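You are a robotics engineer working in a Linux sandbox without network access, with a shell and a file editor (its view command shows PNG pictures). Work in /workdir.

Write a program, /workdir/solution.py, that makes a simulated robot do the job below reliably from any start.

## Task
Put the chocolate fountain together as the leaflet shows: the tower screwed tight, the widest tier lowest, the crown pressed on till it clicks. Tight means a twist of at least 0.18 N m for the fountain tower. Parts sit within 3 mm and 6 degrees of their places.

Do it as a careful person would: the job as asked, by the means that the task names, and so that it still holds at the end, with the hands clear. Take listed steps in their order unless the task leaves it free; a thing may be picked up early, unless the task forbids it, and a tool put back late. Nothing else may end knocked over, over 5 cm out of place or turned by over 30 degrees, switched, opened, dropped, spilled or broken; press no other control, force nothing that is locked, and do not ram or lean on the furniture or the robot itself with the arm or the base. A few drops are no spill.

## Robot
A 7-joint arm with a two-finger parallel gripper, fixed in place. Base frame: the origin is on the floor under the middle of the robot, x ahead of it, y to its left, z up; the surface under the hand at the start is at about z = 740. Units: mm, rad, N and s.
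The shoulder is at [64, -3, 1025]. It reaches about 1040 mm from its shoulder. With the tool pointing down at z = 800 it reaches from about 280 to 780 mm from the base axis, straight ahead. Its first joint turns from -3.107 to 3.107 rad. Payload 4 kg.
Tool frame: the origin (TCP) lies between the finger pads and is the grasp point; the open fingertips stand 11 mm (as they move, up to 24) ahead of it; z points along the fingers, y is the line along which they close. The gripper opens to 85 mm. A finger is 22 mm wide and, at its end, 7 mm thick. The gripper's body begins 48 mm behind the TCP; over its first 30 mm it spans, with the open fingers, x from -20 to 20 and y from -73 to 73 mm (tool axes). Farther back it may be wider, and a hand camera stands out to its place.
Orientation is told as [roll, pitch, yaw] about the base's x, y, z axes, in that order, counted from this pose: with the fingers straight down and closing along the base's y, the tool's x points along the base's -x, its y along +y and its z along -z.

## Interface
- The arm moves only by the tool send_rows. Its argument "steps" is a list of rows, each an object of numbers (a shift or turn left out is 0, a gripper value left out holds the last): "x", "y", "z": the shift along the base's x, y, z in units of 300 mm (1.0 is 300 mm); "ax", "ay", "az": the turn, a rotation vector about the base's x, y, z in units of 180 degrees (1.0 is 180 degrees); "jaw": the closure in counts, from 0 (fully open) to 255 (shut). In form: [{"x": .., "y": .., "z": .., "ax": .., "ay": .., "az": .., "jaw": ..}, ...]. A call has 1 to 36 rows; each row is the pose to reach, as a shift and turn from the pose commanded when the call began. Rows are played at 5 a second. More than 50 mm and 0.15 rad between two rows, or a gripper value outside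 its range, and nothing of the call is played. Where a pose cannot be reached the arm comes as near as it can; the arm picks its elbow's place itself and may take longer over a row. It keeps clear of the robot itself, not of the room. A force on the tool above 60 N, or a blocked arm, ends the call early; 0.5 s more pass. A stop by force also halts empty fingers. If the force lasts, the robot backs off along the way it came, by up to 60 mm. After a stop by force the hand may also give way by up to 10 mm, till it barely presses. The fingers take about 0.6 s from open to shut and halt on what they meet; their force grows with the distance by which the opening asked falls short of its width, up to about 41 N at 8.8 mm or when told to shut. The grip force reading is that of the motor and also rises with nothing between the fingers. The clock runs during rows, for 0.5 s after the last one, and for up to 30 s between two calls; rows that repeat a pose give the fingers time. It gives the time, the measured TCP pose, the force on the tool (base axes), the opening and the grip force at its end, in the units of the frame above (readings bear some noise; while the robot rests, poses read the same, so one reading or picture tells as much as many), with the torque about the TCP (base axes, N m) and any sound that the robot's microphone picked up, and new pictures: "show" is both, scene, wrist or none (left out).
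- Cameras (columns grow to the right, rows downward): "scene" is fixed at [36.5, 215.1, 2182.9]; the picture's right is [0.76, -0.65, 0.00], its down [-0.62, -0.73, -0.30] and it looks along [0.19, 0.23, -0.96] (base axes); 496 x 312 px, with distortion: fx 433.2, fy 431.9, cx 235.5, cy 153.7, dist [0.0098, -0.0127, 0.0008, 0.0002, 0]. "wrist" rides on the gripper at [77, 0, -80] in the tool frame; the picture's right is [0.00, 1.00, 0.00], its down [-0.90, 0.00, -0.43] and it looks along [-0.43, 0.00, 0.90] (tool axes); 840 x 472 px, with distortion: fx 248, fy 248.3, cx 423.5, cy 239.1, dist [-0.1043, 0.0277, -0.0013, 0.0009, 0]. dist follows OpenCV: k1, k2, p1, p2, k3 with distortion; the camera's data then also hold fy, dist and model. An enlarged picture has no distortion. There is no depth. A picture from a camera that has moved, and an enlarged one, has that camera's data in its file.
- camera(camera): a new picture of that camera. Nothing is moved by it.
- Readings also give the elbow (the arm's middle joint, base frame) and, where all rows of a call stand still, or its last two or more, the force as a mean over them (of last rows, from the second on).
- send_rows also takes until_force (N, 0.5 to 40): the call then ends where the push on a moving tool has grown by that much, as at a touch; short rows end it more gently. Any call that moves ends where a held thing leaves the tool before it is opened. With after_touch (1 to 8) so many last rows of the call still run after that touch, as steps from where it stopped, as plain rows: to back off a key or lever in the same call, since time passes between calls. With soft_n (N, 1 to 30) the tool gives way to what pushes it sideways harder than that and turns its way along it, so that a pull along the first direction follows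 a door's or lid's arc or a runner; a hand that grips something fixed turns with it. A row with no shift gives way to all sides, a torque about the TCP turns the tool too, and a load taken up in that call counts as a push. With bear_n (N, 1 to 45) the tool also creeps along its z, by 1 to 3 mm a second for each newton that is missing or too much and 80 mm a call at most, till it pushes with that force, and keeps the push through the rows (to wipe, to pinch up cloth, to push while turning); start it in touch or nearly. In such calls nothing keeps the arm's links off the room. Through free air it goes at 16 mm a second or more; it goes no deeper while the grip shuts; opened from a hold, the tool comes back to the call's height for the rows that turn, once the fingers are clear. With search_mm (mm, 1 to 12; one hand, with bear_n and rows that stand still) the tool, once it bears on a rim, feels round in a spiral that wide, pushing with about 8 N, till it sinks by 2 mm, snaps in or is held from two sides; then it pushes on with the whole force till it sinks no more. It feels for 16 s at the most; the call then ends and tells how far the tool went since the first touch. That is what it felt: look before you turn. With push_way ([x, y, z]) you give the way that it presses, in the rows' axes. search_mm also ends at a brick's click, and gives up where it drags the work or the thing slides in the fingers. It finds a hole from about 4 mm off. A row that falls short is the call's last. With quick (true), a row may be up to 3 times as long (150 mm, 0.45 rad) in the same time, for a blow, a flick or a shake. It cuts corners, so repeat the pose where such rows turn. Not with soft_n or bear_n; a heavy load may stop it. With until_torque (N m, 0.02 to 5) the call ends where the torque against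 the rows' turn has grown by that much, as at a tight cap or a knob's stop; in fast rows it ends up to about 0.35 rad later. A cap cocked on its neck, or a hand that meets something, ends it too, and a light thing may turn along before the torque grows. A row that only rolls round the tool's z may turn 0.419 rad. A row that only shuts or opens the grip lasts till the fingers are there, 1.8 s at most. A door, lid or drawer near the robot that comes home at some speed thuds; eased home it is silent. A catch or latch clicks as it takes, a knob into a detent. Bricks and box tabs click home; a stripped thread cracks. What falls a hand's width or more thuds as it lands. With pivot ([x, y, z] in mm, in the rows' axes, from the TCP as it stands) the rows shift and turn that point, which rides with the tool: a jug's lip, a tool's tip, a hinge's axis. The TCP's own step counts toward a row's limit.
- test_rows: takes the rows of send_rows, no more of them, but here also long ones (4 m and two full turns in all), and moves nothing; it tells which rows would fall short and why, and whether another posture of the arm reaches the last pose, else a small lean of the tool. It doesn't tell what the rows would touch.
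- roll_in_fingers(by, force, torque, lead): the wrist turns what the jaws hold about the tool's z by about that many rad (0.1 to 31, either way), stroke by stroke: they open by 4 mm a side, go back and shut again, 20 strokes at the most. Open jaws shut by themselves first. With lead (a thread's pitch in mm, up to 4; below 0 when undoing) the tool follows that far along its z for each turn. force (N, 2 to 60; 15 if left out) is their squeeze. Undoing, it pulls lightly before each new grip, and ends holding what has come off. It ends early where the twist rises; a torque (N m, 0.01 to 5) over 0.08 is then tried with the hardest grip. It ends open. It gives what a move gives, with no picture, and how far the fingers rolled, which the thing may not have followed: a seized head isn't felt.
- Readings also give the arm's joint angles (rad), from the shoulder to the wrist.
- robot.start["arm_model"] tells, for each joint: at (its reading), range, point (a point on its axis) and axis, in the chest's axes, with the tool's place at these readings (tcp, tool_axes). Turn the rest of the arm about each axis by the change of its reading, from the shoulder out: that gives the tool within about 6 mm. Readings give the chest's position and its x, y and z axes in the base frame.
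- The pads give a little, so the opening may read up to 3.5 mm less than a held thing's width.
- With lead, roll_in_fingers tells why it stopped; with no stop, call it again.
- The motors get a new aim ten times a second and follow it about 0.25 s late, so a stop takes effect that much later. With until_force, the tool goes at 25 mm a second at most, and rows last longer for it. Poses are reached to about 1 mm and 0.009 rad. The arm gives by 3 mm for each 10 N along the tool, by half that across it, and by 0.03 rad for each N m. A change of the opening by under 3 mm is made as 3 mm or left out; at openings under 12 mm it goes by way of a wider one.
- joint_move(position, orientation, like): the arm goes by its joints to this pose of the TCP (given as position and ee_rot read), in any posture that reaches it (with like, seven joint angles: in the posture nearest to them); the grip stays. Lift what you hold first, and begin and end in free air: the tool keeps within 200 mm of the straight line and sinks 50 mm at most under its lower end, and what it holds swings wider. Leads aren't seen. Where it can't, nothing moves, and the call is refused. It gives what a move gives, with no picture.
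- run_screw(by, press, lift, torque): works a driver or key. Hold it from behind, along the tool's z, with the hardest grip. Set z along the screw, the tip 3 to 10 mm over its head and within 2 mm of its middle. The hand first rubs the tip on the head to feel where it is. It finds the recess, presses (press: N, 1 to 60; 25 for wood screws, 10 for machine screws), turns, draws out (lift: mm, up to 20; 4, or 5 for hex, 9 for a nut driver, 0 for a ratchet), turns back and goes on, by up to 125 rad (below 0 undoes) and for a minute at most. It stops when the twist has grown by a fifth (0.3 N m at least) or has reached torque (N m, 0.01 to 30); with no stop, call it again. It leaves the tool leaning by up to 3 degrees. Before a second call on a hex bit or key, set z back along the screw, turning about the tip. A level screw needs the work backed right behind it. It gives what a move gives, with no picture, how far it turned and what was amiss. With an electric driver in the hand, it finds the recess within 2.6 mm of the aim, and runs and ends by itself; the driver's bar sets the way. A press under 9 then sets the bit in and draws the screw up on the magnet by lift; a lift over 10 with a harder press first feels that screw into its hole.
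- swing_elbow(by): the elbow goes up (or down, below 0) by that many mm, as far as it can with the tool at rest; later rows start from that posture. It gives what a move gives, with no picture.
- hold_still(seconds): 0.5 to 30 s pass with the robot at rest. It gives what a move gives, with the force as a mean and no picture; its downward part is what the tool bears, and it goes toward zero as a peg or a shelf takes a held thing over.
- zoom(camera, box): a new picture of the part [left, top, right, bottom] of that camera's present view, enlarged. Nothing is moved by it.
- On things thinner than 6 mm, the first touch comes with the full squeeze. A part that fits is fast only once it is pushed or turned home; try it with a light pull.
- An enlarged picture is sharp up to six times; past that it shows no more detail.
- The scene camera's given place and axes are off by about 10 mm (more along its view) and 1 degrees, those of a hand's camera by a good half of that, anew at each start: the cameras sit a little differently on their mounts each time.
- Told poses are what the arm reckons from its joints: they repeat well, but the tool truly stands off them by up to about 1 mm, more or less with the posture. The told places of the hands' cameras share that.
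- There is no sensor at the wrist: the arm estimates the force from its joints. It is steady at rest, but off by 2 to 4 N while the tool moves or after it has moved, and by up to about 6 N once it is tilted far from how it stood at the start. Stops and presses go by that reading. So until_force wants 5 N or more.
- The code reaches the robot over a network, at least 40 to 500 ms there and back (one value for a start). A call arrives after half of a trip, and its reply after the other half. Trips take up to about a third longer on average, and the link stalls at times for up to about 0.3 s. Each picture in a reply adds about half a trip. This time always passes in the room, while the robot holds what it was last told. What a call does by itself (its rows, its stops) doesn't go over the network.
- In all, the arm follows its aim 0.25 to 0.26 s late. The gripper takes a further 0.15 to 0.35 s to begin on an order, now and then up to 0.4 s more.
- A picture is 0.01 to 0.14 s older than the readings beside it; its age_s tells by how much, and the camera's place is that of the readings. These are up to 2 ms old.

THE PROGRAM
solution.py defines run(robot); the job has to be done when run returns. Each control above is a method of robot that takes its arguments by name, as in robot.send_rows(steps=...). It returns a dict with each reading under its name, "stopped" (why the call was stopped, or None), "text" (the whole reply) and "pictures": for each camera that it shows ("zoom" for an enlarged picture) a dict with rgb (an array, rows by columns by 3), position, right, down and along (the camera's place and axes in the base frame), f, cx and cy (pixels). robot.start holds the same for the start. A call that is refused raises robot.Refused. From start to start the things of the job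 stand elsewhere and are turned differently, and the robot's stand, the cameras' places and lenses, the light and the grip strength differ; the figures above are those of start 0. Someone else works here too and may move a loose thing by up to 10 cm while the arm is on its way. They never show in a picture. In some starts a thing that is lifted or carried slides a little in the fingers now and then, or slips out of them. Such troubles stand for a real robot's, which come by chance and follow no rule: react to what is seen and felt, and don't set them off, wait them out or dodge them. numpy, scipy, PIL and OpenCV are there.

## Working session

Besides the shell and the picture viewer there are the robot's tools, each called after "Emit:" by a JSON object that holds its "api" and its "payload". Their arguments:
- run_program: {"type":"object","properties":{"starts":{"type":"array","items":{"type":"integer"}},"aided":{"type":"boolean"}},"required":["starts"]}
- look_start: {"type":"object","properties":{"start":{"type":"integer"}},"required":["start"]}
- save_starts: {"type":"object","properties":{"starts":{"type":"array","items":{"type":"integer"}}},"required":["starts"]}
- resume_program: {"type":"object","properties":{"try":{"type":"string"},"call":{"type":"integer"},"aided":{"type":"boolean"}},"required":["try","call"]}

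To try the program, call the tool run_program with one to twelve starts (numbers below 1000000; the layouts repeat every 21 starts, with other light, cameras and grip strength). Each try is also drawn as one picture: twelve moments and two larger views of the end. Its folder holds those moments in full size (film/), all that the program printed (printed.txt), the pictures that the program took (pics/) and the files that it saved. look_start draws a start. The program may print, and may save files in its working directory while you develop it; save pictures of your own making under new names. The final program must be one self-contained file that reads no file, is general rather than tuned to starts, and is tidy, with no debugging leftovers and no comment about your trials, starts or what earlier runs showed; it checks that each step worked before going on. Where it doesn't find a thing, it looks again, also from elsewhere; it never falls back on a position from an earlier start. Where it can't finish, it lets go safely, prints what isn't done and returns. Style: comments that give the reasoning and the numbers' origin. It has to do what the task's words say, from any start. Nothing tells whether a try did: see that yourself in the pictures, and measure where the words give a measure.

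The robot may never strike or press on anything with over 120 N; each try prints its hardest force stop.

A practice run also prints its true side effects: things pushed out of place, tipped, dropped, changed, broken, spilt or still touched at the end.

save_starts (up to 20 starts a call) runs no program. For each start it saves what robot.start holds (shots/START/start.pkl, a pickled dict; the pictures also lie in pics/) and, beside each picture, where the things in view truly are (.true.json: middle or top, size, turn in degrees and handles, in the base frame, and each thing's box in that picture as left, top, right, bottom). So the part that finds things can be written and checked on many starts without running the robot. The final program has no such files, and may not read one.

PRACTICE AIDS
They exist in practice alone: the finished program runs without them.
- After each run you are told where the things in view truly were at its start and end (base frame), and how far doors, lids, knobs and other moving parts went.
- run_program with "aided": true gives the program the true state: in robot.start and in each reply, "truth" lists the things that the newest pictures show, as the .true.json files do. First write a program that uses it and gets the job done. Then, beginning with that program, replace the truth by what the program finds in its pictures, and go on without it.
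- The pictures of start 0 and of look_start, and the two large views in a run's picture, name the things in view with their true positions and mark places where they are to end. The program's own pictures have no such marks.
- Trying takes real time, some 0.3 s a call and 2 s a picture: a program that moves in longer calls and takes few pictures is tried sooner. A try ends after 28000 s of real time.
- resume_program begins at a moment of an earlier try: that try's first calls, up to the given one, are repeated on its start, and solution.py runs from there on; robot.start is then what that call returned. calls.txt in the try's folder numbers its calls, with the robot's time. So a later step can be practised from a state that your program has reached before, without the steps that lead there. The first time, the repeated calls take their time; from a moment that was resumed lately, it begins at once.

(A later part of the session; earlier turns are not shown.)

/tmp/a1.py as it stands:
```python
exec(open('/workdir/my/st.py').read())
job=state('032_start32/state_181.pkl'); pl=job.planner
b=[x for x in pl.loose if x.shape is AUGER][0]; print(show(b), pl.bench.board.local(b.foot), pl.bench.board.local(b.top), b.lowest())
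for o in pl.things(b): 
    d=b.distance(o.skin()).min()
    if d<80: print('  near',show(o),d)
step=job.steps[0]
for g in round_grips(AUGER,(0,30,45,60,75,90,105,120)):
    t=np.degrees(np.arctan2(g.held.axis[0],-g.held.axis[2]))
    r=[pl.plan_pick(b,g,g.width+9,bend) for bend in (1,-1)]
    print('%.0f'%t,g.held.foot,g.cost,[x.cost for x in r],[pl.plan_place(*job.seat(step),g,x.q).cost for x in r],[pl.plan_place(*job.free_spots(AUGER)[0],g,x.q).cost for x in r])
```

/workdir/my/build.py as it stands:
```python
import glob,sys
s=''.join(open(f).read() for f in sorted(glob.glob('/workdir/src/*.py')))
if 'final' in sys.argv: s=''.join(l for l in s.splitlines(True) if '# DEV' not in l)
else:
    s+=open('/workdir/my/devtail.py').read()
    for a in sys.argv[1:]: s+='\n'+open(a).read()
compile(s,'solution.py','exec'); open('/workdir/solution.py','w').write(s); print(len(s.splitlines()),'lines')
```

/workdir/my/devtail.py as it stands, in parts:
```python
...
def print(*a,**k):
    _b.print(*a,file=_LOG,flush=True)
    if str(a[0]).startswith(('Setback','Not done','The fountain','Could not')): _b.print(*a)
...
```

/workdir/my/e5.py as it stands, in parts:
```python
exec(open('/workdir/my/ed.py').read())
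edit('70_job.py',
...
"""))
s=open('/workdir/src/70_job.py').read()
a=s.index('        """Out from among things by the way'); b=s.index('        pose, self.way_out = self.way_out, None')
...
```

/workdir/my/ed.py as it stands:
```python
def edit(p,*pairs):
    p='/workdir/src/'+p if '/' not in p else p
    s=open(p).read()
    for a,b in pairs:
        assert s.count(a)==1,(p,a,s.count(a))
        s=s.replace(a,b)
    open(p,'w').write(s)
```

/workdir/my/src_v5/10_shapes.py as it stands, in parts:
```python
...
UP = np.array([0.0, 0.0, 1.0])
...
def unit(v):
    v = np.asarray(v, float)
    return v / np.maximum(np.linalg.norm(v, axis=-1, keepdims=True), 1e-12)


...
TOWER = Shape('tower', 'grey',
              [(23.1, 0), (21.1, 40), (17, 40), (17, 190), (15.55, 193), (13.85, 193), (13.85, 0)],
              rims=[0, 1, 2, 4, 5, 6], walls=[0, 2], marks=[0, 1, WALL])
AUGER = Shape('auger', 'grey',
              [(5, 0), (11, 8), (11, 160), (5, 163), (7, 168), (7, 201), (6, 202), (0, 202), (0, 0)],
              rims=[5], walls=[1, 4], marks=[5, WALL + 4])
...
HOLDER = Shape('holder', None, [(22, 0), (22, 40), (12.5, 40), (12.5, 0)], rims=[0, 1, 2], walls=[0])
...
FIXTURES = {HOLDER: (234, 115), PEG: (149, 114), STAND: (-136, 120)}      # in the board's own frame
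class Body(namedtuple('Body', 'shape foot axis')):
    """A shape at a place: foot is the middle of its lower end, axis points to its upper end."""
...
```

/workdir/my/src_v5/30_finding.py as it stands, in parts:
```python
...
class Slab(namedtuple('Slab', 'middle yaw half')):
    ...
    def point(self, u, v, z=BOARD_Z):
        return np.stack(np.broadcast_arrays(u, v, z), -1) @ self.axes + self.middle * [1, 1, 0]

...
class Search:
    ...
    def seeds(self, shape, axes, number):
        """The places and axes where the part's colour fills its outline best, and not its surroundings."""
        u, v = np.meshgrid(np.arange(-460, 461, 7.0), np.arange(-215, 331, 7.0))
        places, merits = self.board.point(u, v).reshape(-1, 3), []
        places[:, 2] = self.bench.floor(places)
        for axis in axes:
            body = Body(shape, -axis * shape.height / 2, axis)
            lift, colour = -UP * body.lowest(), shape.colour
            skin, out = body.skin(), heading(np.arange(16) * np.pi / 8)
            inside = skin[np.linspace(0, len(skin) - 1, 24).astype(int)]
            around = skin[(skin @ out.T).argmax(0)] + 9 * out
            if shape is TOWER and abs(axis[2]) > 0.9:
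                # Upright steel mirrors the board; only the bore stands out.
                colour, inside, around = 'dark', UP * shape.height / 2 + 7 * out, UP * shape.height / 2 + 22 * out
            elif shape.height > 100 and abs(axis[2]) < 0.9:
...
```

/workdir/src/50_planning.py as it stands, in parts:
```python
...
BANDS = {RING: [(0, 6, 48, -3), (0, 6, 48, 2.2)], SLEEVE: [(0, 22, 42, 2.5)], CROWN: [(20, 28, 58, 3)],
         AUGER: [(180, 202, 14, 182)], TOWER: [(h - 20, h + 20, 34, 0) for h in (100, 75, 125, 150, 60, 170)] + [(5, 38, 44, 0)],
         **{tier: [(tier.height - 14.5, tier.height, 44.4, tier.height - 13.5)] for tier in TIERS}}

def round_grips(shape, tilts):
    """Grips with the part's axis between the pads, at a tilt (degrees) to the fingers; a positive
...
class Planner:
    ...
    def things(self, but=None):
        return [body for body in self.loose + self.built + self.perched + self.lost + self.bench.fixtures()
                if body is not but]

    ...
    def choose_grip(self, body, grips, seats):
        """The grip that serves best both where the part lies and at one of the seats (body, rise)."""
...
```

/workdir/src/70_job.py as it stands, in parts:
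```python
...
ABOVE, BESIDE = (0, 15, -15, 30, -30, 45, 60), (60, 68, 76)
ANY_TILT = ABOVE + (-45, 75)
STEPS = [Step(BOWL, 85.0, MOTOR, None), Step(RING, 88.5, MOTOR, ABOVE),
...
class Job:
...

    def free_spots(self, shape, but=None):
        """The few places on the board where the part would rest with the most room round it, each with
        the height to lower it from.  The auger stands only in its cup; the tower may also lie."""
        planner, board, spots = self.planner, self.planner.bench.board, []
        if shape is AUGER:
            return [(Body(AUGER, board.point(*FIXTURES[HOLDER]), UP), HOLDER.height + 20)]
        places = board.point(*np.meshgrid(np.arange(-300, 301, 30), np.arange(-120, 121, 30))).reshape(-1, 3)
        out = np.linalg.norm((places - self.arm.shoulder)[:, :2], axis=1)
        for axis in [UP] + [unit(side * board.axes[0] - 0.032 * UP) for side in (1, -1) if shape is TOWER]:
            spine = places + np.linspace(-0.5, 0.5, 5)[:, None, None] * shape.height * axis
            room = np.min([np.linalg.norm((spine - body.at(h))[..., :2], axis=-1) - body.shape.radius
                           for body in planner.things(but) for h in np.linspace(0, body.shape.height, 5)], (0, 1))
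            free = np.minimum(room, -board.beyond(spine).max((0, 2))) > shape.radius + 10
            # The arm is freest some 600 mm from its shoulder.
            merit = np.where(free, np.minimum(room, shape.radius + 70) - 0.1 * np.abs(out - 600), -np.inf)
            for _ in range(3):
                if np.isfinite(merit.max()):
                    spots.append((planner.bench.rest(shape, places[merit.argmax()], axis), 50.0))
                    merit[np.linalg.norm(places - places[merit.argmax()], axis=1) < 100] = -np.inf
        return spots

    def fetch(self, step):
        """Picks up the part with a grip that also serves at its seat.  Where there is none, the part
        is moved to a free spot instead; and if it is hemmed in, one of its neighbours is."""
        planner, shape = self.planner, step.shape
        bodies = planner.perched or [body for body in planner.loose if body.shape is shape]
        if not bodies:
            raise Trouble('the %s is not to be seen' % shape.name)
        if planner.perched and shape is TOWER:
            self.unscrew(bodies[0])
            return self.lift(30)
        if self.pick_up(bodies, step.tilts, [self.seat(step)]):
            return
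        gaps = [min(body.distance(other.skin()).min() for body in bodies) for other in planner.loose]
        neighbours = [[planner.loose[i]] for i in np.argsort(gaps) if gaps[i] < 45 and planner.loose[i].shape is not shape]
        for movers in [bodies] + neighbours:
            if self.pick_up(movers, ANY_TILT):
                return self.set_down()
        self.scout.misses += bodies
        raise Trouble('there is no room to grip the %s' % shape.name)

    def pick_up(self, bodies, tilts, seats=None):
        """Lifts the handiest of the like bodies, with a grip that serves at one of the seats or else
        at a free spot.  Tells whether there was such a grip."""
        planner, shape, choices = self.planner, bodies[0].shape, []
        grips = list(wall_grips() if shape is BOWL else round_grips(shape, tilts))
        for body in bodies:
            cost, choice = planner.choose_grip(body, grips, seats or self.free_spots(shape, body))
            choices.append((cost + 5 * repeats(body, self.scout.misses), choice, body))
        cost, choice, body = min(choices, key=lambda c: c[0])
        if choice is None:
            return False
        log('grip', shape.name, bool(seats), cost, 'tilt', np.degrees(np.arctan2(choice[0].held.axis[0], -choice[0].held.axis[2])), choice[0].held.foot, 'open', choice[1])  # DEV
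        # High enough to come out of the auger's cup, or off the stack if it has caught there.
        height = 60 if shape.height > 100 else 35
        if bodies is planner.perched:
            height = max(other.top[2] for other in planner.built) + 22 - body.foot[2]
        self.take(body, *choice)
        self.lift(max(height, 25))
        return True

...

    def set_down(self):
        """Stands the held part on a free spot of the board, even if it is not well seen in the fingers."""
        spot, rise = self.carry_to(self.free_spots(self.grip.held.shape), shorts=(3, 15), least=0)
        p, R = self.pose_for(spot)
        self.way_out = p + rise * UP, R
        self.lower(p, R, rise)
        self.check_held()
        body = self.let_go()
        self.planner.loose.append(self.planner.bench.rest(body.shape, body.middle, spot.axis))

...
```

```bash
cd /workdir && cat > /tmp/e2.py <<'EOF'
exec(open('/workdir/my/ed.py').read())
edit('/workdir/src/50_planning.py',
("""         AUGER: [(180, 202, 14, 182)], TOWER: [(h - 20, h + 20, 34, 0) for h in (100, 75, 125, 150, 60, 170)] + [(5, 38, 44, 0)],
""","""         AUGER: [(180, 202, 14, 182)] + [(h - 20, h + 20, 22, 0) for h in (100, 135, 70)],
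         TOWER: [(h - 20, h + 20, 34, 0) for h in (100, 75, 125, 150, 60, 170)] + [(5, 38, 44, 0)],
"""))
edit('/workdir/src/70_job.py',
("""    def free_spots(self, shape, but=None):
        \"\"\"The few places on the board where the part would rest with the most room round it, each with
        the height to lower it from.  The auger stands only in its cup; the tower may also lie.\"\"\"
""","""    def free_spots(self, shape, old=None):
        \"\"\"The few places on the board, away from the part's old one, where it would have the most room, each
        with the height to lower it from.  The auger stands only in its cup; the tower may also lie.\"\"\"
"""),
("""        out = np.linalg.norm((places - self.arm.shoulder)[:, :2], axis=1)
""","""        places = places if old is None else places[np.linalg.norm((places - old.middle)[:, :2], axis=1) > 80]
        out = np.linalg.norm((places - self.arm.shoulder)[:, :2], axis=1)
"""),
("planner.things(but) for h","planner.things(old) for h"),
("""        for movers in [bodies] + neighbours:
            if self.pick_up(movers, ANY_TILT):
                return self.set_down()
""","""        for mover in bodies + neighbours:
            if self.pick_up([mover], ANY_TILT):
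                return self.set_down(mover)
"""),
("neighbours = [[planner.loose[i]] for i","neighbours = [planner.loose[i] for i"),
("""        if bodies is planner.perched:
""","""        if any(body is other for other in planner.perched):
"""),
("    def set_down(self):","    def set_down(self, old=None):"),
("self.free_spots(self.grip.held.shape), shorts","self.free_spots(self.grip.held.shape, old), shorts"),
("ANY_TILT = ABOVE + (-45, 75)","ANY_TILT = ABOVE + (-45, 75, 90)"))
EOF
python3 /tmp/e2.py; sed -i 's/^for g in round_grips.*/for g in round_grips(AUGER,(60,75,90)):/' /tmp/a1.py; python3 /tmp/a1.py | sed 's/np.float64//g' | grep -v "\[(inf), (inf)\] \[(.*\] \[" | cut -c1-220; ls my/r_032*
```

```text
auger foot [515.2 314.5 762.8] tilt 88.1 az -166 [155.26  64.24 762.76] [  50.93 -108.6   769.34] 752.0249181423758
  near wide tier foot [413.9 184.3 752.5] tilt 0.8 az -105 36.0
  near spacer sleeve foot [231.5 290.9 752. ] tilt 2.3 az 25 66.730804
  near motor foot [346.  364.7 752. ] tilt 0.0 az 0 1.0
  near bowl foot [346.  364.7 837. ] tilt 0.0 az 0 62.0
  near holder foot [606.8 295.2 752. ] tilt 0.0 az 0 70.21396
  near peg foot [545.7 354.3 752. ] tilt 0.0 az 0 36.619667
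my/r_032_start21.png
my/r_032_start25.png
my/r_032_start26.png
```

View /workdir/my/r_032_start25.png

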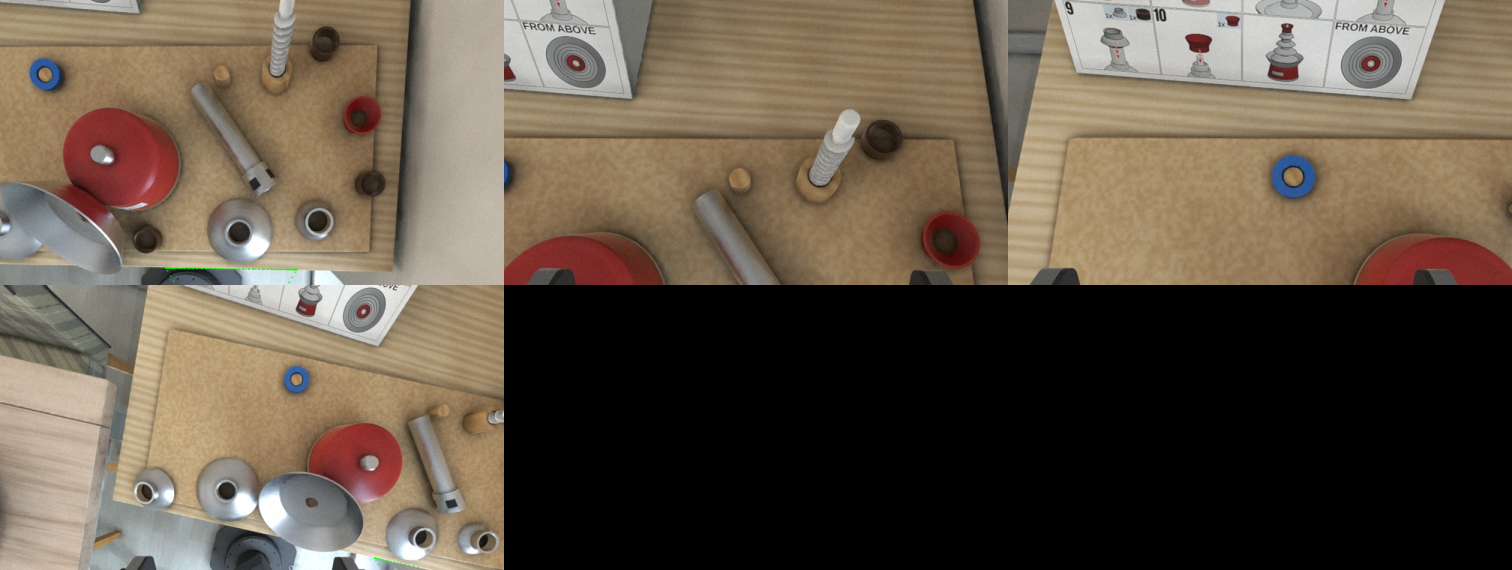

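```bash
cd /workdir && cat > /tmp/e3.py <<'EOF'
exec(open('/workdir/my/ed.py').read())
edit('/workdir/src/50_planning.py',
("for h in (100, 135, 70)]","for h in (100, 135, 65, 30)]"))
edit('/workdir/src/70_job.py',
("""The auger stands only in its cup; the tower may also lie.\"\"\"
        planner, board, spots = self.planner, self.planner.bench.board, []
        if shape is AUGER:
            return [(Body(AUGER, board.point(*FIXTURES[HOLDER]), UP), HOLDER.height + 20)]
""","""The auger stands only in its cup; long parts may also lie.\"\"\"
        planner, board, spots, axes = self.planner, self.planner.bench.board, [], [UP]
        if shape is AUGER:
            spots, axes = [(Body(AUGER, board.point(*FIXTURES[HOLDER]), UP), HOLDER.height + 20)], []
        if shape.height > 100:          # the tower's wide foot props it up
            axes += [unit(side * board.axes[0] - 0.032 * UP * (shape is TOWER)) for side in (1, -1)]
"""),
("""        for axis in [UP] + [unit(side * board.axes[0] - 0.032 * UP) for side in (1, -1) if shape is TOWER]:
""","""        for axis in axes:
"""))
EOF
python3 /tmp/e3.py; cat >> /tmp/a1.py <<'EOF'
t=time.time(); c,ch=pl.choose_grip(b,list(round_grips(AUGER,ANY_TILT)),job.free_spots(AUGER,b)); print('CHOICE',c,ch and ch[0],time.time()-t)
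EOF
python3 /tmp/a1.py | sed 's/np.float64//g' | grep -v "\[(inf), (inf)\] \[(.*\] \[" | cut -c1-260
```

```text
auger foot [515.2 314.5 762.8] tilt 88.1 az -166 [155.26  64.24 762.76] [  50.93 -108.6   769.34] 752.0249181423758
  near wide tier foot [413.9 184.3 752.5] tilt 0.8 az -105 36.0
  near spacer sleeve foot [231.5 290.9 752. ] tilt 2.3 az 25 66.730804
  near motor foot [346.  364.7 752. ] tilt 0.0 az 0 1.0
  near bowl foot [346.  364.7 837. ] tilt 0.0 az 0 62.0
  near holder foot [606.8 295.2 752. ] tilt 0.0 az 0 70.21396
  near peg foot [545.7 354.3 752. ] tilt 0.0 az 0 36.619667
90 [-65.     0.    17.81] 2.102380952380952 [(5.107245241418815), (4.897453944067116)] [(inf), (inf)] [(inf), (2.2466960944843573)]
CHOICE 9.07985863095724 Grip(held=Body(shape=<__main__.Shape object at 0x7f9131150180>, foot=array([-65.  ,   0.  ,  17.81]), axis=array([ 1.,  0., -0.])), width=22, cost=(2.102380952380952)) 4.571653842926025
```

```bash
cd /workdir && python3 my/build.py
```

```text
1939 lines
```

Emit:
{"api": "run_program", "payload": {"starts": [33,34,35,36,37,38,39,40,42,43,44,45], "aided": true}}

```text
start 33: the program ran to its end; ended at 969 s after 489 calls; force stops 0; side effects: none; picture: runs/035_start33/film.png
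truly, at the start (base frame, mm): fountain motor middle [346.0, 371.0, 806.0], turned -45.0 degrees; fountain bowl middle [201.0, 636.0, 773.0], turned -45.0 degrees; sealing ring middle [350.0, 565.0, 763.0], turned -45.0 degrees; spiral auger middle [608.0, 300.0, 853.0], turned -45.0 degrees; widest tier middle [136.0, 422.0, 770.0], turned 58.0 degrees; spacer sleeve middle [270.0, 283.0, 763.0], turned -55.0 degrees; wide tier middle [413.0, 191.0, 769.0], turned -45.0 degrees; spacer sleeve middle [483.0, 266.0, 763.0], turned 176.0 degrees; narrow tier middle [-7.0, 573.0, 768.0], turned 59.0 degrees; spacer sleeve middle [701.0, 266.0, 763.0], turned 122.0 degrees; narrowest tier middle [489.0, 39.0, 767.0], turned -96.0 degrees; fountain tower middle [542.0, 116.0, 773.0], turned 152.0 degrees; fountain crown middle [650.0, 357.0, 761.0], turned 36.0 degrees
truly, at the end (base frame, mm): fountain motor middle [346.0, 371.0, 806.0], turned -45.0 degrees; fountain bowl middle [347.0, 370.0, 858.0], turned -39.0 degrees; spiral auger middle [345.0, 371.0, 961.0], turned -23.0 degrees; widest tier middle [347.0, 371.0, 887.0], turned 42.0 degrees; wide tier middle [346.0, 371.0, 928.0], turned -34.0 degrees; narrow tier middle [346.0, 370.0, 969.0], turned 16.0 degrees; narrowest tier middle [346.0, 371.0, 1010.0], turned -33.0 degrees; fountain tower middle [346.0, 371.0, 943.0], turned -54.0 degrees; fountain crown middle [346.0, 371.0, 1042.0], turned 58.0 degrees; fountain board middle [361.0, 385.0, 766.0], turned -45.0 degrees
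Setback: the arm fell short on its way (the held thing left the tool; the commanded pose is now the measured one).
The fountain is together.

start 34: the program ran to its end; ended at 65 s after 24 calls; force stops 0; side effects: none; picture: runs/035_start34/film.png
truly, at the start (base frame, mm): fountain motor middle [314.0, 392.0, 806.0], turned 46.0 degrees; fountain bowl middle [126.0, 632.0, 773.0], turned -43.0 degrees; sealing ring middle [276.0, 565.0, 763.0], turned -43.0 degrees; spiral auger middle [542.0, 307.0, 853.0], turned -43.0 degrees; widest tier middle [102.0, 439.0, 770.0], turned -43.0 degrees; spacer sleeve middle [516.0, 260.0, 763.0], turned 136.0 degrees; wide tier middle [287.0, 204.0, 769.0], turned -126.0 degrees; spacer sleeve middle [501.0, 29.0, 763.0], turned -149.0 degrees; narrow tier middle [-66.0, 523.0, 768.0], turned 52.0 degrees; spacer sleeve middle [437.0, 302.0, 763.0], turned -26.0 degrees; narrowest tier middle [434.0, 92.0, 767.0], turned -43.0 degrees; fountain tower middle [625.0, 253.0, 769.0], turned 132.0 degrees; fountain crown middle [593.0, 109.0, 763.0], turned -92.0 degrees
truly, at the end (base frame, mm): fountain motor middle [314.0, 392.0, 806.0], turned 46.0 degrees; fountain bowl middle [126.0, 632.0, 773.0], turned -43.0 degrees; sealing ring middle [276.0, 565.0, 763.0], turned -43.0 degrees; spiral auger middle [542.0, 307.0, 853.0], turned -43.0 degrees; widest tier middle [102.0, 439.0, 770.0], turned -43.0 degrees; spacer sleeve middle [516.0, 260.0, 763.0], turned 136.0 degrees; wide tier middle [287.0, 204.0, 769.0], turned -126.0 degrees; spacer sleeve middle [501.0, 29.0, 763.0], turned -149.0 degrees; narrow tier middle [-66.0, 523.0, 768.0], turned 52.0 degrees; spacer sleeve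 middle [437.0, 302.0, 763.0], turned -26.0 degrees; narrowest tier middle [434.0, 92.0, 767.0], turned -43.0 degrees; fountain tower middle [625.0, 253.0, 769.0], turned 132.0 degrees; fountain crown middle [593.0, 109.0, 763.0], turned -92.0 degrees; fountain board middle [292.0, 385.0, 766.0], turned -43.0 degrees
Setback: the motor is not to be seen.
Setback: the motor is not to be seen.
Setback: the motor is not to be seen.
Setback: the motor is not to be seen.
Setback: the motor is not to be seen.
Setback: the motor is not to be seen.
Setback: the motor is not to be seen.
Setback: the motor is not to be seen.
Setback: the motor is not to be seen.
Setback: the motor is not to be seen.
Setback: the motor is not to be seen.
Setback: the motor is not to be seen.
Not done: bowl, sealing ring, tower, auger, widest tier, spacer sleeve, wide tier, spacer sleeve, narrow tier, spacer sleeve, narrowest tier, crown

start 35: the program ran to its end; ended at 1143 s after 500 calls; force stops 0; side effects: none; picture: runs/035_start35/film.png
truly, at the start (base frame, mm): fountain motor middle [183.0, 463.0, 806.0], turned -45.0 degrees; fountain bowl middle [38.0, 728.0, 773.0], turned -45.0 degrees; sealing ring middle [187.0, 658.0, 763.0], turned -45.0 degrees; spiral auger middle [445.0, 393.0, 853.0], turned -45.0 degrees; widest tier middle [9.0, 536.0, 770.0], turned -45.0 degrees; spacer sleeve middle [272.0, 563.0, 763.0], turned 106.0 degrees; wide tier middle [251.0, 283.0, 769.0], turned -45.0 degrees; spacer sleeve middle [144.0, 332.0, 763.0], turned -153.0 degrees; narrow tier middle [-189.0, 657.0, 764.0], turned -143.0 degrees; spacer sleeve middle [392.0, 120.0, 763.0], turned -84.0 degrees; narrowest tier middle [332.0, 180.0, 767.0], turned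 -45.0 degrees; fountain tower middle [481.0, 203.0, 770.0], turned -107.0 degrees; fountain crown middle [376.0, 409.0, 766.0], turned -52.0 degrees; fountain board middle [198.0, 477.0, 766.0], turned -45.0 degrees
truly, at the end (base frame, mm): fountain motor middle [183.0, 464.0, 806.0], turned -45.0 degrees; fountain bowl middle [184.0, 464.0, 858.0], turned -11.0 degrees; spiral auger middle [183.0, 465.0, 961.0], turned 123.0 degrees; widest tier middle [183.0, 464.0, 887.0], turned 17.0 degrees; wide tier middle [183.0, 465.0, 928.0], turned -74.0 degrees; narrow tier middle [183.0, 464.0, 969.0], turned -149.0 degrees; narrowest tier middle [183.0, 464.0, 1010.0], turned 10.0 degrees; fountain tower middle [183.0, 464.0, 943.0], turned -40.0 degrees; fountain crown middle [183.0, 464.0, 1042.0], turned -2.0 degrees; fountain board middle [197.0, 478.0, 766.0], turned -45.0 degrees
Setback: the tower has moved.
The fountain is together.

start 36: the program ran to its end; ended at 1049 s after 491 calls; force stops 0; side effects: none; picture: runs/035_start36/film.png
truly, at the start (base frame, mm): fountain motor middle [342.0, 441.0, 806.0], turned -45.0 degrees; fountain bowl middle [199.0, 708.0, 773.0], turned -45.0 degrees; sealing ring middle [347.0, 636.0, 763.0], turned -45.0 degrees; spiral auger middle [603.0, 369.0, 853.0], turned -45.0 degrees; widest tier middle [168.0, 515.0, 770.0], turned -45.0 degrees; spacer sleeve middle [711.0, 363.0, 757.0], turned 87.0 degrees; wide tier middle [469.0, 326.0, 769.0], turned 162.0 degrees; spacer sleeve middle [586.0, 479.0, 759.0], turned 61.0 degrees; narrow tier middle [0.0, 609.0, 768.0], turned 97.0 degrees; spacer sleeve middle [642.0, 425.0, 759.0], turned 125.0 degrees; narrowest tier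 middle [431.0, 174.0, 767.0], turned 149.0 degrees; fountain tower middle [691.0, 259.0, 769.0], turned -167.0 degrees; fountain crown middle [554.0, 92.0, 766.0], turned -131.0 degrees
truly, at the end (base frame, mm): fountain motor middle [342.0, 441.0, 806.0], turned -45.0 degrees; fountain bowl middle [342.0, 441.0, 858.0], turned -35.0 degrees; spiral auger middle [340.0, 441.0, 961.0], turned -36.0 degrees; widest tier middle [341.0, 441.0, 887.0], turned -54.0 degrees; wide tier middle [342.0, 441.0, 928.0], turned 173.0 degrees; narrow tier middle [342.0, 441.0, 969.0], turned 56.0 degrees; narrowest tier middle [341.0, 440.0, 1010.0], turned -179.0 degrees; fountain tower middle [342.0, 441.0, 943.0], turned -83.0 degrees; fountain crown middle [342.0, 441.0, 1042.0], turned -119.0 degrees; fountain board middle [356.0, 455.0, 766.0], turned -45.0 degrees
Setback: the arm fell short on its way (the held thing left the tool; the commanded pose is now the measured one).
The fountain is together.

start 37: the program ran to its end; ended at 1050 s after 511 calls; force stops 0; side effects: none; picture: runs/035_start37/film.png
truly, at the start (base frame, mm): fountain motor middle [273.0, 522.0, 806.0], turned -45.0 degrees; fountain bowl middle [128.0, 787.0, 773.0], turned -45.0 degrees; sealing ring middle [276.0, 716.0, 763.0], turned -45.0 degrees; spiral auger middle [535.0, 451.0, 853.0], turned -45.0 degrees; widest tier middle [98.0, 595.0, 770.0], turned -45.0 degrees; spacer sleeve middle [617.0, 354.0, 763.0], turned 155.0 degrees; wide tier middle [431.0, 306.0, 769.0], turned 142.0 degrees; spacer sleeve middle [482.0, 412.0, 763.0], turned 149.0 degrees; narrow tier middle [-21.0, 688.0, 768.0], turned -45.0 degrees; spacer sleeve middle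 [522.0, 526.0, 763.0], turned -95.0 degrees; narrowest tier middle [550.0, 247.0, 767.0], turned 92.0 degrees; fountain tower middle [363.0, 663.0, 769.0], turned 93.0 degrees; fountain crown middle [418.0, 554.0, 766.0], turned -46.0 degrees; fountain board middle [287.0, 536.0, 766.0], turned -45.0 degrees
truly, at the end (base frame, mm): fountain motor middle [273.0, 522.0, 806.0], turned -45.0 degrees; fountain bowl middle [273.0, 522.0, 858.0], turned -26.0 degrees; spiral auger middle [273.0, 521.0, 961.0], turned 92.0 degrees; widest tier middle [273.0, 523.0, 887.0], turned -65.0 degrees; wide tier middle [273.0, 523.0, 928.0], turned 165.0 degrees; narrow tier middle [273.0, 522.0, 969.0], turned -63.0 degrees; narrowest tier middle [274.0, 523.0, 1010.0], turned 169.0 degrees; fountain tower middle [273.0, 522.0, 943.0], turned -11.0 degrees; fountain crown middle [273.0, 522.0, 1042.0], turned -53.0 degrees; fountain board middle [287.0, 536.0, 766.0], turned -45.0 degrees
Setback: the arm fell short on its way (the held thing left the tool; the commanded pose is now the measured one).
The fountain is together.

start 38: the program ran to its end; ended at 1133 s after 542 calls; force stops 0; side effects: none; picture: runs/035_start38/film.png
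truly, at the start (base frame, mm): fountain motor middle [255.0, 491.0, 806.0], turned -6.0 degrees; fountain bowl middle [125.0, 794.0, 773.0], turned -46.0 degrees; sealing ring middle [272.0, 720.0, 763.0], turned -46.0 degrees; spiral auger middle [525.0, 450.0, 853.0], turned -46.0 degrees; widest tier middle [91.0, 602.0, 770.0], turned -46.0 degrees; spacer sleeve middle [491.0, 174.0, 759.0], turned -67.0 degrees; wide tier middle [338.0, 294.0, 769.0], turned -61.0 degrees; spacer sleeve middle [578.0, 500.0, 757.0], turned -135.0 degrees; narrow tier middle [-25.0, 698.0, 768.0], turned -46.0 degrees; spacer sleeve middle [505.0, 267.0, 763.0], turned 147.0 degrees; narrowest tier middle [665.0, 392.0, 764.0], turned -139.0 degrees; fountain tower middle [560.0, 357.0, 772.0], turned -33.0 degrees; fountain crown middle [352.0, 615.0, 766.0], turned -133.0 degrees; fountain board middle [279.0, 540.0, 766.0], turned -46.0 degrees
truly, at the end (base frame, mm): fountain motor middle [251.0, 495.0, 806.0], turned -13.0 degrees; fountain bowl middle [251.0, 495.0, 858.0], turned -23.0 degrees; spiral auger middle [250.0, 496.0, 961.0], turned -32.0 degrees; widest tier middle [252.0, 494.0, 887.0], turned -66.0 degrees; wide tier middle [252.0, 495.0, 928.0], turned 61.0 degrees; narrow tier middle [252.0, 495.0, 969.0], turned -64.0 degrees; narrowest tier middle [252.0, 495.0, 1010.0], turned -32.0 degrees; fountain tower middle [251.0, 495.0, 943.0], turned 144.0 degrees; fountain crown middle [251.0, 495.0, 1042.0], turned -133.0 degrees; fountain board middle [279.0, 540.0, 766.0], turned -46.0 degrees
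Setback: the tower is no longer where it was.
Setback: the tower is not seen to sit right.
The fountain is together.

start 39: the program ran to its end; ended at 1292 s after 554 calls; force stops 0; side effects: none; picture: runs/035_start39/film.png
truly, at the start (base frame, mm): fountain motor middle [273.0, 522.0, 806.0], turned -45.0 degrees; fountain bowl middle [128.0, 787.0, 773.0], turned -45.0 degrees; sealing ring middle [276.0, 716.0, 763.0], turned -45.0 degrees; spiral auger middle [534.0, 451.0, 853.0], turned -45.0 degrees; widest tier middle [98.0, 595.0, 770.0], turned -45.0 degrees; spacer sleeve middle [423.0, 397.0, 763.0], turned -122.0 degrees; wide tier middle [340.0, 342.0, 769.0], turned -45.0 degrees; spacer sleeve middle [408.0, 602.0, 763.0], turned 149.0 degrees; narrow tier middle [-90.0, 741.0, 766.0], turned -47.0 degrees; spacer sleeve middle [450.0, 466.0, 763.0], turned 142.0 degrees; narrowest tier middle [391.0, 236.0, 767.0], turned -56.0 degrees; fountain tower middle [536.0, 212.0, 768.0], turned -67.0 degrees; fountain crown middle [619.0, 397.0, 766.0], turned -170.0 degrees; fountain board middle [287.0, 536.0, 766.0], turned -45.0 degrees
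truly, at the end (base frame, mm): fountain motor middle [273.0, 522.0, 806.0], turned -45.0 degrees; fountain bowl middle [274.0, 522.0, 858.0], turned -19.0 degrees; spiral auger middle [273.0, 522.0, 961.0], turned 94.0 degrees; widest tier middle [273.0, 521.0, 887.0], turned -68.0 degrees; wide tier middle [273.0, 522.0, 928.0], turned -44.0 degrees; narrow tier middle [274.0, 522.0, 969.0], turned -68.0 degrees; narrowest tier middle [274.0, 522.0, 1010.0], turned -25.0 degrees; fountain tower middle [273.0, 522.0, 943.0], turned -98.0 degrees; fountain crown middle [273.0, 522.0, 1042.0], turned -140.0 degrees; fountain board middle [287.0, 536.0, 766.0], turned -45.0 degrees
Setback: the arm fell short on its way (the held thing left the tool; the commanded pose is now the measured one).
Setback: the arm fell short on its way (the held thing left the tool; the commanded pose is now the measured one).
The fountain is together.

start 40: the program ran to its end; ended at 998 s after 478 calls; force stops 0; side effects: none; picture: runs/035_start40/film.png
truly, at the start (base frame, mm): fountain motor middle [337.0, 539.0, 806.0], turned 145.0 degrees; fountain bowl middle [114.0, 723.0, 773.0], turned -45.0 degrees; sealing ring middle [263.0, 653.0, 763.0], turned -45.0 degrees; spiral auger middle [523.0, 390.0, 853.0], turned -45.0 degrees; widest tier middle [86.0, 531.0, 770.0], turned -45.0 degrees; spacer sleeve middle [408.0, 421.0, 763.0], turned -134.0 degrees; wide tier middle [333.0, 237.0, 769.0], turned -44.0 degrees; spacer sleeve middle [389.0, 136.0, 763.0], turned -172.0 degrees; narrow tier middle [-80.0, 669.0, 768.0], turned 142.0 degrees; spacer sleeve middle [431.0, 313.0, 763.0], turned 127.0 degrees; narrowest tier middle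 [575.0, 186.0, 764.0], turned -45.0 degrees; fountain tower middle [509.0, 512.0, 767.0], turned 97.0 degrees; fountain crown middle [267.0, 377.0, 766.0], turned 12.0 degrees; fountain board middle [275.0, 473.0, 766.0], turned -45.0 degrees
truly, at the end (base frame, mm): fountain motor middle [337.0, 539.0, 806.0], turned 145.0 degrees; fountain bowl middle [338.0, 539.0, 858.0], turned -69.0 degrees; spiral auger middle [336.0, 538.0, 961.0], turned 44.0 degrees; widest tier middle [338.0, 539.0, 887.0], turned -94.0 degrees; wide tier middle [338.0, 539.0, 928.0], turned -13.0 degrees; narrow tier middle [337.0, 539.0, 969.0], turned 104.0 degrees; narrowest tier middle [338.0, 539.0, 1010.0], turned -25.0 degrees; fountain tower middle [337.0, 539.0, 943.0], turned -54.0 degrees; fountain crown middle [337.0, 539.0, 1042.0], turned 31.0 degrees; fountain board middle [275.0, 473.0, 766.0], turned -45.0 degrees
The fountain is together.

start 42: the program ran to its end; ended at 1080 s after 529 calls; force stops 0; side effects: none; picture: runs/035_start42/film.png
truly, at the start (base frame, mm): fountain motor middle [261.0, 524.0, 806.0], turned -45.0 degrees; fountain bowl middle [114.0, 788.0, 773.0], turned -45.0 degrees; sealing ring middle [263.0, 719.0, 763.0], turned -45.0 degrees; spiral auger middle [523.0, 456.0, 853.0], turned -45.0 degrees; widest tier middle [85.0, 596.0, 770.0], turned -45.0 degrees; spacer sleeve middle [226.0, 380.0, 763.0], turned 138.0 degrees; wide tier middle [329.0, 345.0, 769.0], turned -45.0 degrees; spacer sleeve middle [611.0, 320.0, 763.0], turned -144.0 degrees; narrow tier middle [-34.0, 688.0, 768.0], turned -45.0 degrees; spacer sleeve middle [543.0, 357.0, 763.0], turned -42.0 degrees; narrowest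 tier middle [411.0, 243.0, 767.0], turned -45.0 degrees; fountain tower middle [429.0, 514.0, 772.0], turned -118.0 degrees; fountain crown middle [496.0, 197.0, 766.0], turned -34.0 degrees
truly, at the end (base frame, mm): fountain motor middle [261.0, 524.0, 806.0], turned -45.0 degrees; fountain bowl middle [260.0, 524.0, 858.0], turned -15.0 degrees; spiral auger middle [260.0, 524.0, 961.0], turned 95.0 degrees; widest tier middle [260.0, 525.0, 887.0], turned -54.0 degrees; wide tier middle [261.0, 524.0, 928.0], turned -44.0 degrees; narrow tier middle [260.0, 524.0, 969.0], turned -112.0 degrees; narrowest tier middle [261.0, 524.0, 1010.0], turned -25.0 degrees; fountain tower middle [261.0, 524.0, 943.0], turned -1.0 degrees; fountain crown middle [261.0, 524.0, 1042.0], turned 26.0 degrees; fountain board middle [275.0, 539.0, 766.0], turned -45.0 degrees
Setback: the tower lies askew in the fingers.
Setback: the tower lies askew in the fingers.
The fountain is together.

start 43: the program ran to its end; ended at 1289 s after 570 calls; force stops 0; side effects: none; picture: runs/035_start43/film.png
truly, at the start (base frame, mm): fountain motor middle [220.0, 472.0, 806.0], turned 143.0 degrees; fountain bowl middle [125.0, 779.0, 773.0], turned -45.0 degrees; sealing ring middle [273.0, 708.0, 763.0], turned -45.0 degrees; spiral auger middle [530.0, 441.0, 853.0], turned -45.0 degrees; widest tier middle [94.0, 587.0, 770.0], turned -45.0 degrees; spacer sleeve middle [370.0, 505.0, 763.0], turned 128.0 degrees; wide tier middle [338.0, 267.0, 769.0], turned -56.0 degrees; spacer sleeve middle [569.0, 230.0, 758.0], turned -20.0 degrees; narrow tier middle [-51.0, 684.0, 768.0], turned -133.0 degrees; spacer sleeve middle [591.0, 423.0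, 763.0], turned 151.0 degrees; narrowest tier middle [463.0, 204.0, 767.0], turned 152.0 degrees; fountain tower middle [454.0, 448.0, 772.0], turned -63.0 degrees; fountain crown middle [680.0, 359.0, 762.0], turned 37.0 degrees; fountain board middle [283.0, 527.0, 766.0], turned -45.0 degrees
truly, at the end (base frame, mm): fountain motor middle [221.0, 472.0, 806.0], turned 143.0 degrees; fountain bowl middle [221.0, 473.0, 858.0], turned -4.0 degrees; spiral auger middle [220.0, 471.0, 961.0], turned 5.0 degrees; widest tier middle [221.0, 472.0, 887.0], turned 20.0 degrees; wide tier middle [221.0, 473.0, 928.0], turned 75.0 degrees; narrow tier middle [221.0, 472.0, 969.0], turned -142.0 degrees; narrowest tier middle [221.0, 472.0, 1010.0], turned -168.0 degrees; fountain tower middle [221.0, 472.0, 943.0], turned -36.0 degrees; fountain crown middle [221.0, 472.0, 1042.0], turned -162.0 degrees; fountain board middle [283.0, 527.0, 766.0], turned -45.0 degrees
Setback: the narrowest tier is no longer where it was.
The fountain is together.

start 44: the program ran to its end; ended at 942 s after 521 calls; force stops 0; side effects: none; picture: runs/035_start44/film.png
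truly, at the start (base frame, mm): fountain motor middle [291.0, 476.0, 806.0], turned -131.0 degrees; fountain bowl middle [164.0, 754.0, 773.0], turned -45.0 degrees; sealing ring middle [313.0, 683.0, 763.0], turned -45.0 degrees; spiral auger middle [570.0, 418.0, 853.0], turned -45.0 degrees; widest tier middle [134.0, 562.0, 770.0], turned -45.0 degrees; spacer sleeve middle [462.0, 144.0, 763.0], turned -138.0 degrees; wide tier middle [582.0, 224.0, 769.0], turned 59.0 degrees; spacer sleeve middle [688.0, 396.0, 758.0], turned -171.0 degrees; narrow tier middle [-51.0, 679.0, 766.0], turned -40.0 degrees; spacer sleeve middle [440.0, 540.0, 763.0], turned -79.0 degrees; narrowest tier middle [708.0, 293.0, 763.0], turned 53.0 degrees; fountain tower middle [360.0, 587.0, 772.0], turned -176.0 degrees; fountain crown middle [413.0, 277.0, 766.0], turned -179.0 degrees; fountain board middle [323.0, 503.0, 766.0], turned -45.0 degrees
truly, at the end (base frame, mm): fountain motor middle [291.0, 476.0, 806.0], turned -131.0 degrees; fountain bowl middle [291.0, 477.0, 858.0], turned -95.0 degrees; sealing ring middle [291.0, 477.0, 856.0], turned -44.0 degrees; spiral auger middle [570.0, 418.0, 853.0], turned -45.0 degrees; widest tier middle [134.0, 562.0, 770.0], turned -45.0 degrees; spacer sleeve middle [462.0, 144.0, 763.0], turned -138.0 degrees; wide tier middle [582.0, 224.0, 769.0], turned 59.0 degrees; spacer sleeve middle [688.0, 396.0, 758.0], turned -171.0 degrees; narrow tier middle [-51.0, 679.0, 766.0], turned -40.0 degrees; spacer sleeve middle [441.0, 533.0, 763.0], turned -77.0 degrees; narrowest tier middle [708.0, 293.0, 763.0], turned 53.0 degrees; fountain tower middle [361.0, 572.0, 771.0], turned -90.0 degrees; fountain crown middle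 [413.0, 277.0, 766.0], turned -179.0 degrees; fountain board middle [323.0, 503.0, 766.0], turned -45.0 degrees
Setback: the bowl is no longer where it was.
Setback: the sealing ring is not seen to sit right.
Setback: the sealing ring is not to be seen.
Setback: the sealing ring is not to be seen.
Setback: the sealing ring is not to be seen.
Setback: the sealing ring is not to be seen.
Setback: the sealing ring is not to be seen.
Setback: the sealing ring is not to be seen.
Setback: the sealing ring is not to be seen.
Setback: the sealing ring is not to be seen.
Setback: the sealing ring is not to be seen.
Setback: the sealing ring is not to be seen.
Setback: the sealing ring is not to be seen.
Not done: sealing ring, tower, auger, widest tier, spacer sleeve, wide tier, spacer sleeve, narrow tier, spacer sleeve, narrowest tier, crown

start 45: the program ran to its end; ended at 74 s after 24 calls; force stops 0; side effects: none; picture: runs/035_start45/film.png
truly, at the start (base frame, mm): fountain motor middle [283.0, 304.0, 806.0], turned 136.0 degrees; fountain bowl middle [199.0, 646.0, 773.0], turned -45.0 degrees; sealing ring middle [347.0, 575.0, 763.0], turned -45.0 degrees; spiral auger middle [605.0, 310.0, 853.0], turned -45.0 degrees; widest tier middle [169.0, 453.0, 770.0], turned -45.0 degrees; spacer sleeve middle [698.0, 150.0, 758.0], turned 98.0 degrees; wide tier middle [460.0, 250.0, 769.0], turned -126.0 degrees; spacer sleeve middle [405.0, 407.0, 763.0], turned 2.0 degrees; narrow tier middle [50.0, 547.0, 768.0], turned -45.0 degrees; spacer sleeve middle [758.0, 241.0, 758.0], turned 34.0 degrees; narrowest tier middle [535.0, 120.0, 767.0], turned 141.0 degrees; fountain tower middle [332.0, 442.0, 772.0], turned -157.0 degrees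; fountain crown middle [629.0, 192.0, 766.0], turned 129.0 degrees
truly, at the end (base frame, mm): fountain motor middle [283.0, 304.0, 806.0], turned 136.0 degrees; fountain bowl middle [199.0, 646.0, 773.0], turned -45.0 degrees; sealing ring middle [347.0, 575.0, 763.0], turned -45.0 degrees; spiral auger middle [605.0, 310.0, 853.0], turned -45.0 degrees; widest tier middle [169.0, 453.0, 770.0], turned -45.0 degrees; spacer sleeve middle [698.0, 150.0, 758.0], turned 98.0 degrees; wide tier middle [460.0, 250.0, 769.0], turned -126.0 degrees; spacer sleeve middle [405.0, 407.0, 763.0], turned 2.0 degrees; narrow tier middle [50.0, 547.0, 768.0], turned -45.0 degrees; spacer sleeve middle [758.0, 241.0, 758.0], turned 34.0 degrees; narrowest tier middle [535.0, 120.0, 767.0], turned 141.0 degrees; fountain tower middle [332.0, 442.0, 772.0], turned -157.0 degrees; fountain crown middle [629.0, 192.0, 766.0], turned 129.0 degrees; fountain board middle [358.0, 395.0, 766.0], turned -45.0 degrees
Setback: the motor is not to be seen.
Setback: the motor is not to be seen.
Setback: the motor is not to be seen.
Setback: the motor is not to be seen.
Setback: the motor is not to be seen.
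Setback: the motor is not to be seen.
Setback: the motor is not to be seen.
Setback: the motor is not to be seen.
Setback: the motor is not to be seen.
Setback: the motor is not to be seen.
Setback: the motor is not to be seen.
Setback: the motor is not to be seen.
Not done: bowl, sealing ring, tower, auger, widest tier, spacer sleeve, wide tier, spacer sleeve, narrow tier, spacer sleeve, narrowest tier, crown
```

```bash
cd /workdir; head -14 runs/035_start34/log.txt | cut -c1-220; echo; head -14 runs/035_start45/log.txt | cut -c1-220; echo; cat runs/035_start34/calls.txt | cut -c1-200 | head -30; ls runs/035_start34/pics | head; grep -n "checkpoint.*sealing" runs/035_start44/log.txt | head -3
```

```text
== checkpoint 0 bowl t=0 real 0
no way to see [ 266.21  307.21 1185.62]
no way to see [ 309.82  272.94 1185.62]
no way to see [ 217.97  334.57 1185.62]
no way to see [ 347.82  232.54 1185.62]
no way to see [ 166.19  354.42 1185.62]
no way to see [ 379.35  186.92 1185.62]
Setback: the motor is not to be seen.
  TRUTH fountain motor [314.0, 392.0, 806.0] [752.0, 860.0] tilt 0 yaw 46.0
  TRUTH fountain bowl [126.0, 632.0, 773.0] [752.0, 794.0] tilt 0 yaw -43.0
  TRUTH sealing ring [276.0, 565.0, 763.0] [760.0, 766.0] tilt 0 yaw -43.0
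  TRUTH spiral auger [542.0, 307.0, 853.0] [752.0, 954.0] tilt 0 yaw -43.0
  TRUTH widest tier [102.0, 439.0, 770.0] [752.0, 788.0] tilt 0 yaw -43.0
  TRUTH spacer sleeve [516.0, 260.0, 763.0] [752.0, 774.0] tilt 0 yaw 136.0

== checkpoint 0 bowl t=0 real 0
no way to see [ 302.41  279.54 1185.62]
no way to see [ 341.48  240.17 1185.62]
no way to see [ 257.9   312.62 1185.62]
no way to see [ 374.22  195.41 1185.62]
no way to see [ 208.94  338.68 1185.62]
no way to see [ 399.91  146.26 1185.62]
Setback: the motor is not to be seen.
  TRUTH fountain motor [283.0, 304.0, 806.0] [752.0, 860.0] tilt 0 yaw 136.0
  TRUTH fountain bowl [199.0, 646.0, 773.0] [752.0, 794.0] tilt 0 yaw -45.0
  TRUTH sealing ring [347.0, 575.0, 763.0] [760.0, 766.0] tilt 0 yaw -45.0
  TRUTH spiral auger [605.0, 310.0, 853.0] [752.0, 954.0] tilt 0 yaw -45.0
  TRUTH widest tier [169.0, 453.0, 770.0] [752.0, 788.0] tilt 0 yaw -45.0
  TRUTH spacer sleeve [698.0, 150.0, 758.0] [737.0, 780.0] tilt 23 yaw 98.0

1 3.0 s send_rows
2 6.8 s camera
3 7.8 s send_rows
4 11.6 s camera
5 12.6 s send_rows
6 16.4 s camera
7 17.4 s send_rows
8 21.5 s camera
9 22.5 s send_rows
10 26.4 s camera
11 27.4 s send_rows
12 31.1 s camera
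13 32.1 s send_rows
14 36.8 s camera
15 37.7 s send_rows
16 42.4 s camera
17 43.3 s send_rows
18 47.7 s camera
19 48.6 s send_rows
20 53.2 s camera
21 54.2 s send_rows
22 58.9 s camera
23 59.8 s send_rows
24 64.6 s camera
000_scene.json
000_scene.png
000_wrist.json
000_wrist.png
002_wrist.json
002_wrist.png
005_wrist.json
005_wrist.png
008_wrist.json
008_wrist.png
78:== checkpoint 86 sealing ring t=171 real 234
131:== checkpoint 122 sealing ring t=214 real 301
147:== checkpoint 158 sealing ring t=276 real 394
```

```bash
cd /workdir && awk '/checkpoint.*sealing/{c++} c>=1 && c<=3' runs/035_start44/log.txt | cut -c1-200 | head -70; grep -h "^  gap" runs/035*/log.txt | awk '$2>44.5 && $2<48' | head -30
```

```text
== checkpoint 86 sealing ring t=171 real 234
grip sealing ring True 0.7 tilt 15.0 [-2.71  0.   20.18] open 66
  seen sealing ring foot [313.4 684.2 760.1] tilt 0.5 az 29 moved [ 1.61 -0.35  0.26] 0.98 0.98 0.87
    [dbg 013 take]
  seen sealing ring foot [313.5 684.2 759.9] tilt 0.4 az 40 moved [ 0.1   0.02 -0.21] 0.98 0.97 0.86
    [dbg 014 take]
  gap 47.6 15.8 [0.4, -0.3, 1.8]
  lifted [ 1.11 -0.01 36.2 ]
  held [-0.34  0.35 -1.12] [-0.84 -0.14 -0.22] y 0.55 -0.01 0.98 0.98
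    [dbg 015 held]
  route 1 [0.07 0.59 0.01 0.82 0.07 0.64 0.18]
  held [ 0.  0. -0.] [-0. -0. -0.] y 0.55 -0.01 0.94 0.9
    [dbg 016 held]
  vantage 19.98 -34.76 0.0 54
  vantage -19.79 -34.65 0.01 54
  guide [ 0.11  0.04 -0.66] 0.84 0.84
    [dbg 017 guide]
  held [ 0.  0. -0.] [-0. -0. -0.] y 0.56 -0.01 0.95 0.92
    [dbg 018 held]
  TRUTH fountain motor [291.0, 476.0, 806.0] [752.0, 860.0] tilt 0 yaw -131.0
  TRUTH sealing ring [290.0, 476.0, 896.0] [892.0, 899.0] tilt 1 yaw -47.0
  touch stopped in row 6: the force on the tool  [ 1.04 -0.19 17.82] [1.2, -0.1, 2.3] [0.03, -0.08, -0.18]
  touch stopped in row 5: the force on the tool  [ 0.94 -0.29 17.32] [0.9, -0.4, 2.3] [0.03, -0.07, -0.18]
  down stopped in row 5: the force on [ 0.94 -0.29 11.32]
  held [-0.32 -0.02 -2.13] [ -0.59 -14.38   0.05] y 0.5 -0.02 0.91 0.95
    [dbg 019 held]
  part off [ 0.65 -0.38 12.86] tilt 14.23
  on stack [ 0.78  0.07 11.9 ] 2.12 0.9 0.94 0.89
    [dbg 020 check]
  TRUTH fountain motor [291.0, 476.0, 806.0] [752.0, 860.0] tilt 0 yaw -131.0
  TRUTH sealing ring [291.0, 477.0, 856.0] [844.0, 868.0] tilt 23 yaw -44.0
  vantage 19.78 0.02 0.0 86
  vantage -19.88 0.2 0.0 86
  on stack [ 0.78 -0.12 12.27] 4.15 0.83 0.81 0.89
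    [dbg 021 check]
  TRUTH fountain motor [291.0, 476.0, 806.0] [752.0, 860.0] tilt 0 yaw -131.0
  TRUTH sealing ring [291.0, 477.0, 856.0] [844.0, 868.0] tilt 23 yaw -44.0
Setback: the sealing ring is not seen to sit right.
  TRUTH fountain motor [291.0, 476.0, 806.0] [752.0, 860.0] tilt 0 yaw -131.0
  TRUTH fountain bowl [291.0, 477.0, 858.0] [837.0, 879.0] tilt 0 yaw -95.0
  TRUTH sealing ring [291.0, 477.0, 856.0] [844.0, 868.0] tilt 23 yaw -44.0
  TRUTH spiral auger [570.0, 418.0, 853.0] [752.0, 954.0] tilt 0 yaw -45.0
  TRUTH widest tier [134.0, 562.0, 770.0] [752.0, 788.0] tilt 0 yaw -45.0
  TRUTH spacer sleeve [462.0, 144.0, 763.0] [752.0, 774.0] tilt 0 yaw -138.0
  TRUTH wide tier [582.0, 224.0, 769.0] [752.0, 786.0] tilt 0 yaw 59.0
  TRUTH spacer sleeve [688.0, 396.0, 758.0] [737.0, 780.0] tilt 23 yaw -171.0
  TRUTH narrow tier [-51.0, 679.0, 766.0] [739.0, 793.0] tilt 11 yaw -40.0
  TRUTH spacer sleeve [441.0, 533.0, 763.0] [752.0, 774.0] tilt 0 yaw -77.0
  TRUTH narrowest tier [708.0, 293.0, 763.0] [739.0, 786.0] tilt 13 yaw 53.0
  TRUTH fountain tower [361.0, 572.0, 771.0] [736.0, 807.0] tilt 92 yaw -90.0
  TRUTH fountain crown [413.0, 277.0, 766.0] [752.0, 780.0] tilt 0 yaw -179.0
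  TRUTH fountain board [323.0, 503.0, 766.0] [740.0, 792.0] tilt 0 yaw -45.0
  TRUTH fountain leaflet [430.0, 852.0, 873.0] [740.0, 1005.0] tilt 0 yaw -39.0
== checkpoint 122 sealing ring t=214 real 301
stack 0.59 0.81 [-0.62  0.13 -1.35]
missing ['sealing ring']
    [dbg 022 survey]
  vantage 19.9 0.02 0.0 88
  vantage -19.98 -0.22 0.01 88
  on stack [ 0.38 -0.99  8.66] 15.63 0.51 0.68 0.76
    [dbg 023 check]
  TRUTH fountain motor [291.0, 476.0, 806.0] [752.0, 860.0] tilt 0 yaw -131.0
  TRUTH sealing ring [291.0, 477.0, 856.0] [844.0, 868.0] tilt 23 yaw -44.0
stack 0.57 0.81 [ 0.31  0.12 -1.46]
missing ['sealing ring']
    [dbg 024 survey]
stack 0.57 0.82 [-0.08 -0.12 -1.45]
missing ['sealing ring']
    [dbg 025 survey]
== checkpoint 158 sealing ring t=276 real 394
  gap 46.8 7.7 [-0.9, -1.6, -0.7]
  gap 47.2 14.6 [-1.6, -1.0, 2.1]
  gap 47.5 16.8 [0.3, 0.0, 1.5]
  gap 44.6 34.4 [0.8, -0.6, 0.9]
  gap 44.6 34.6 [0.9, -0.3, 1.9]
  gap 47.5 8.5 [0.1, -0.4, -0.5]
  gap 46.4 8.2 [1.5, -0.4, 1.1]
  gap 46.3 4.5 [-0.2, -1.4, 2.3]
  gap 47.6 12.5 [0.6, -0.6, 2.8]
  gap 47.6 15.8 [0.4, -0.3, 1.8]
```

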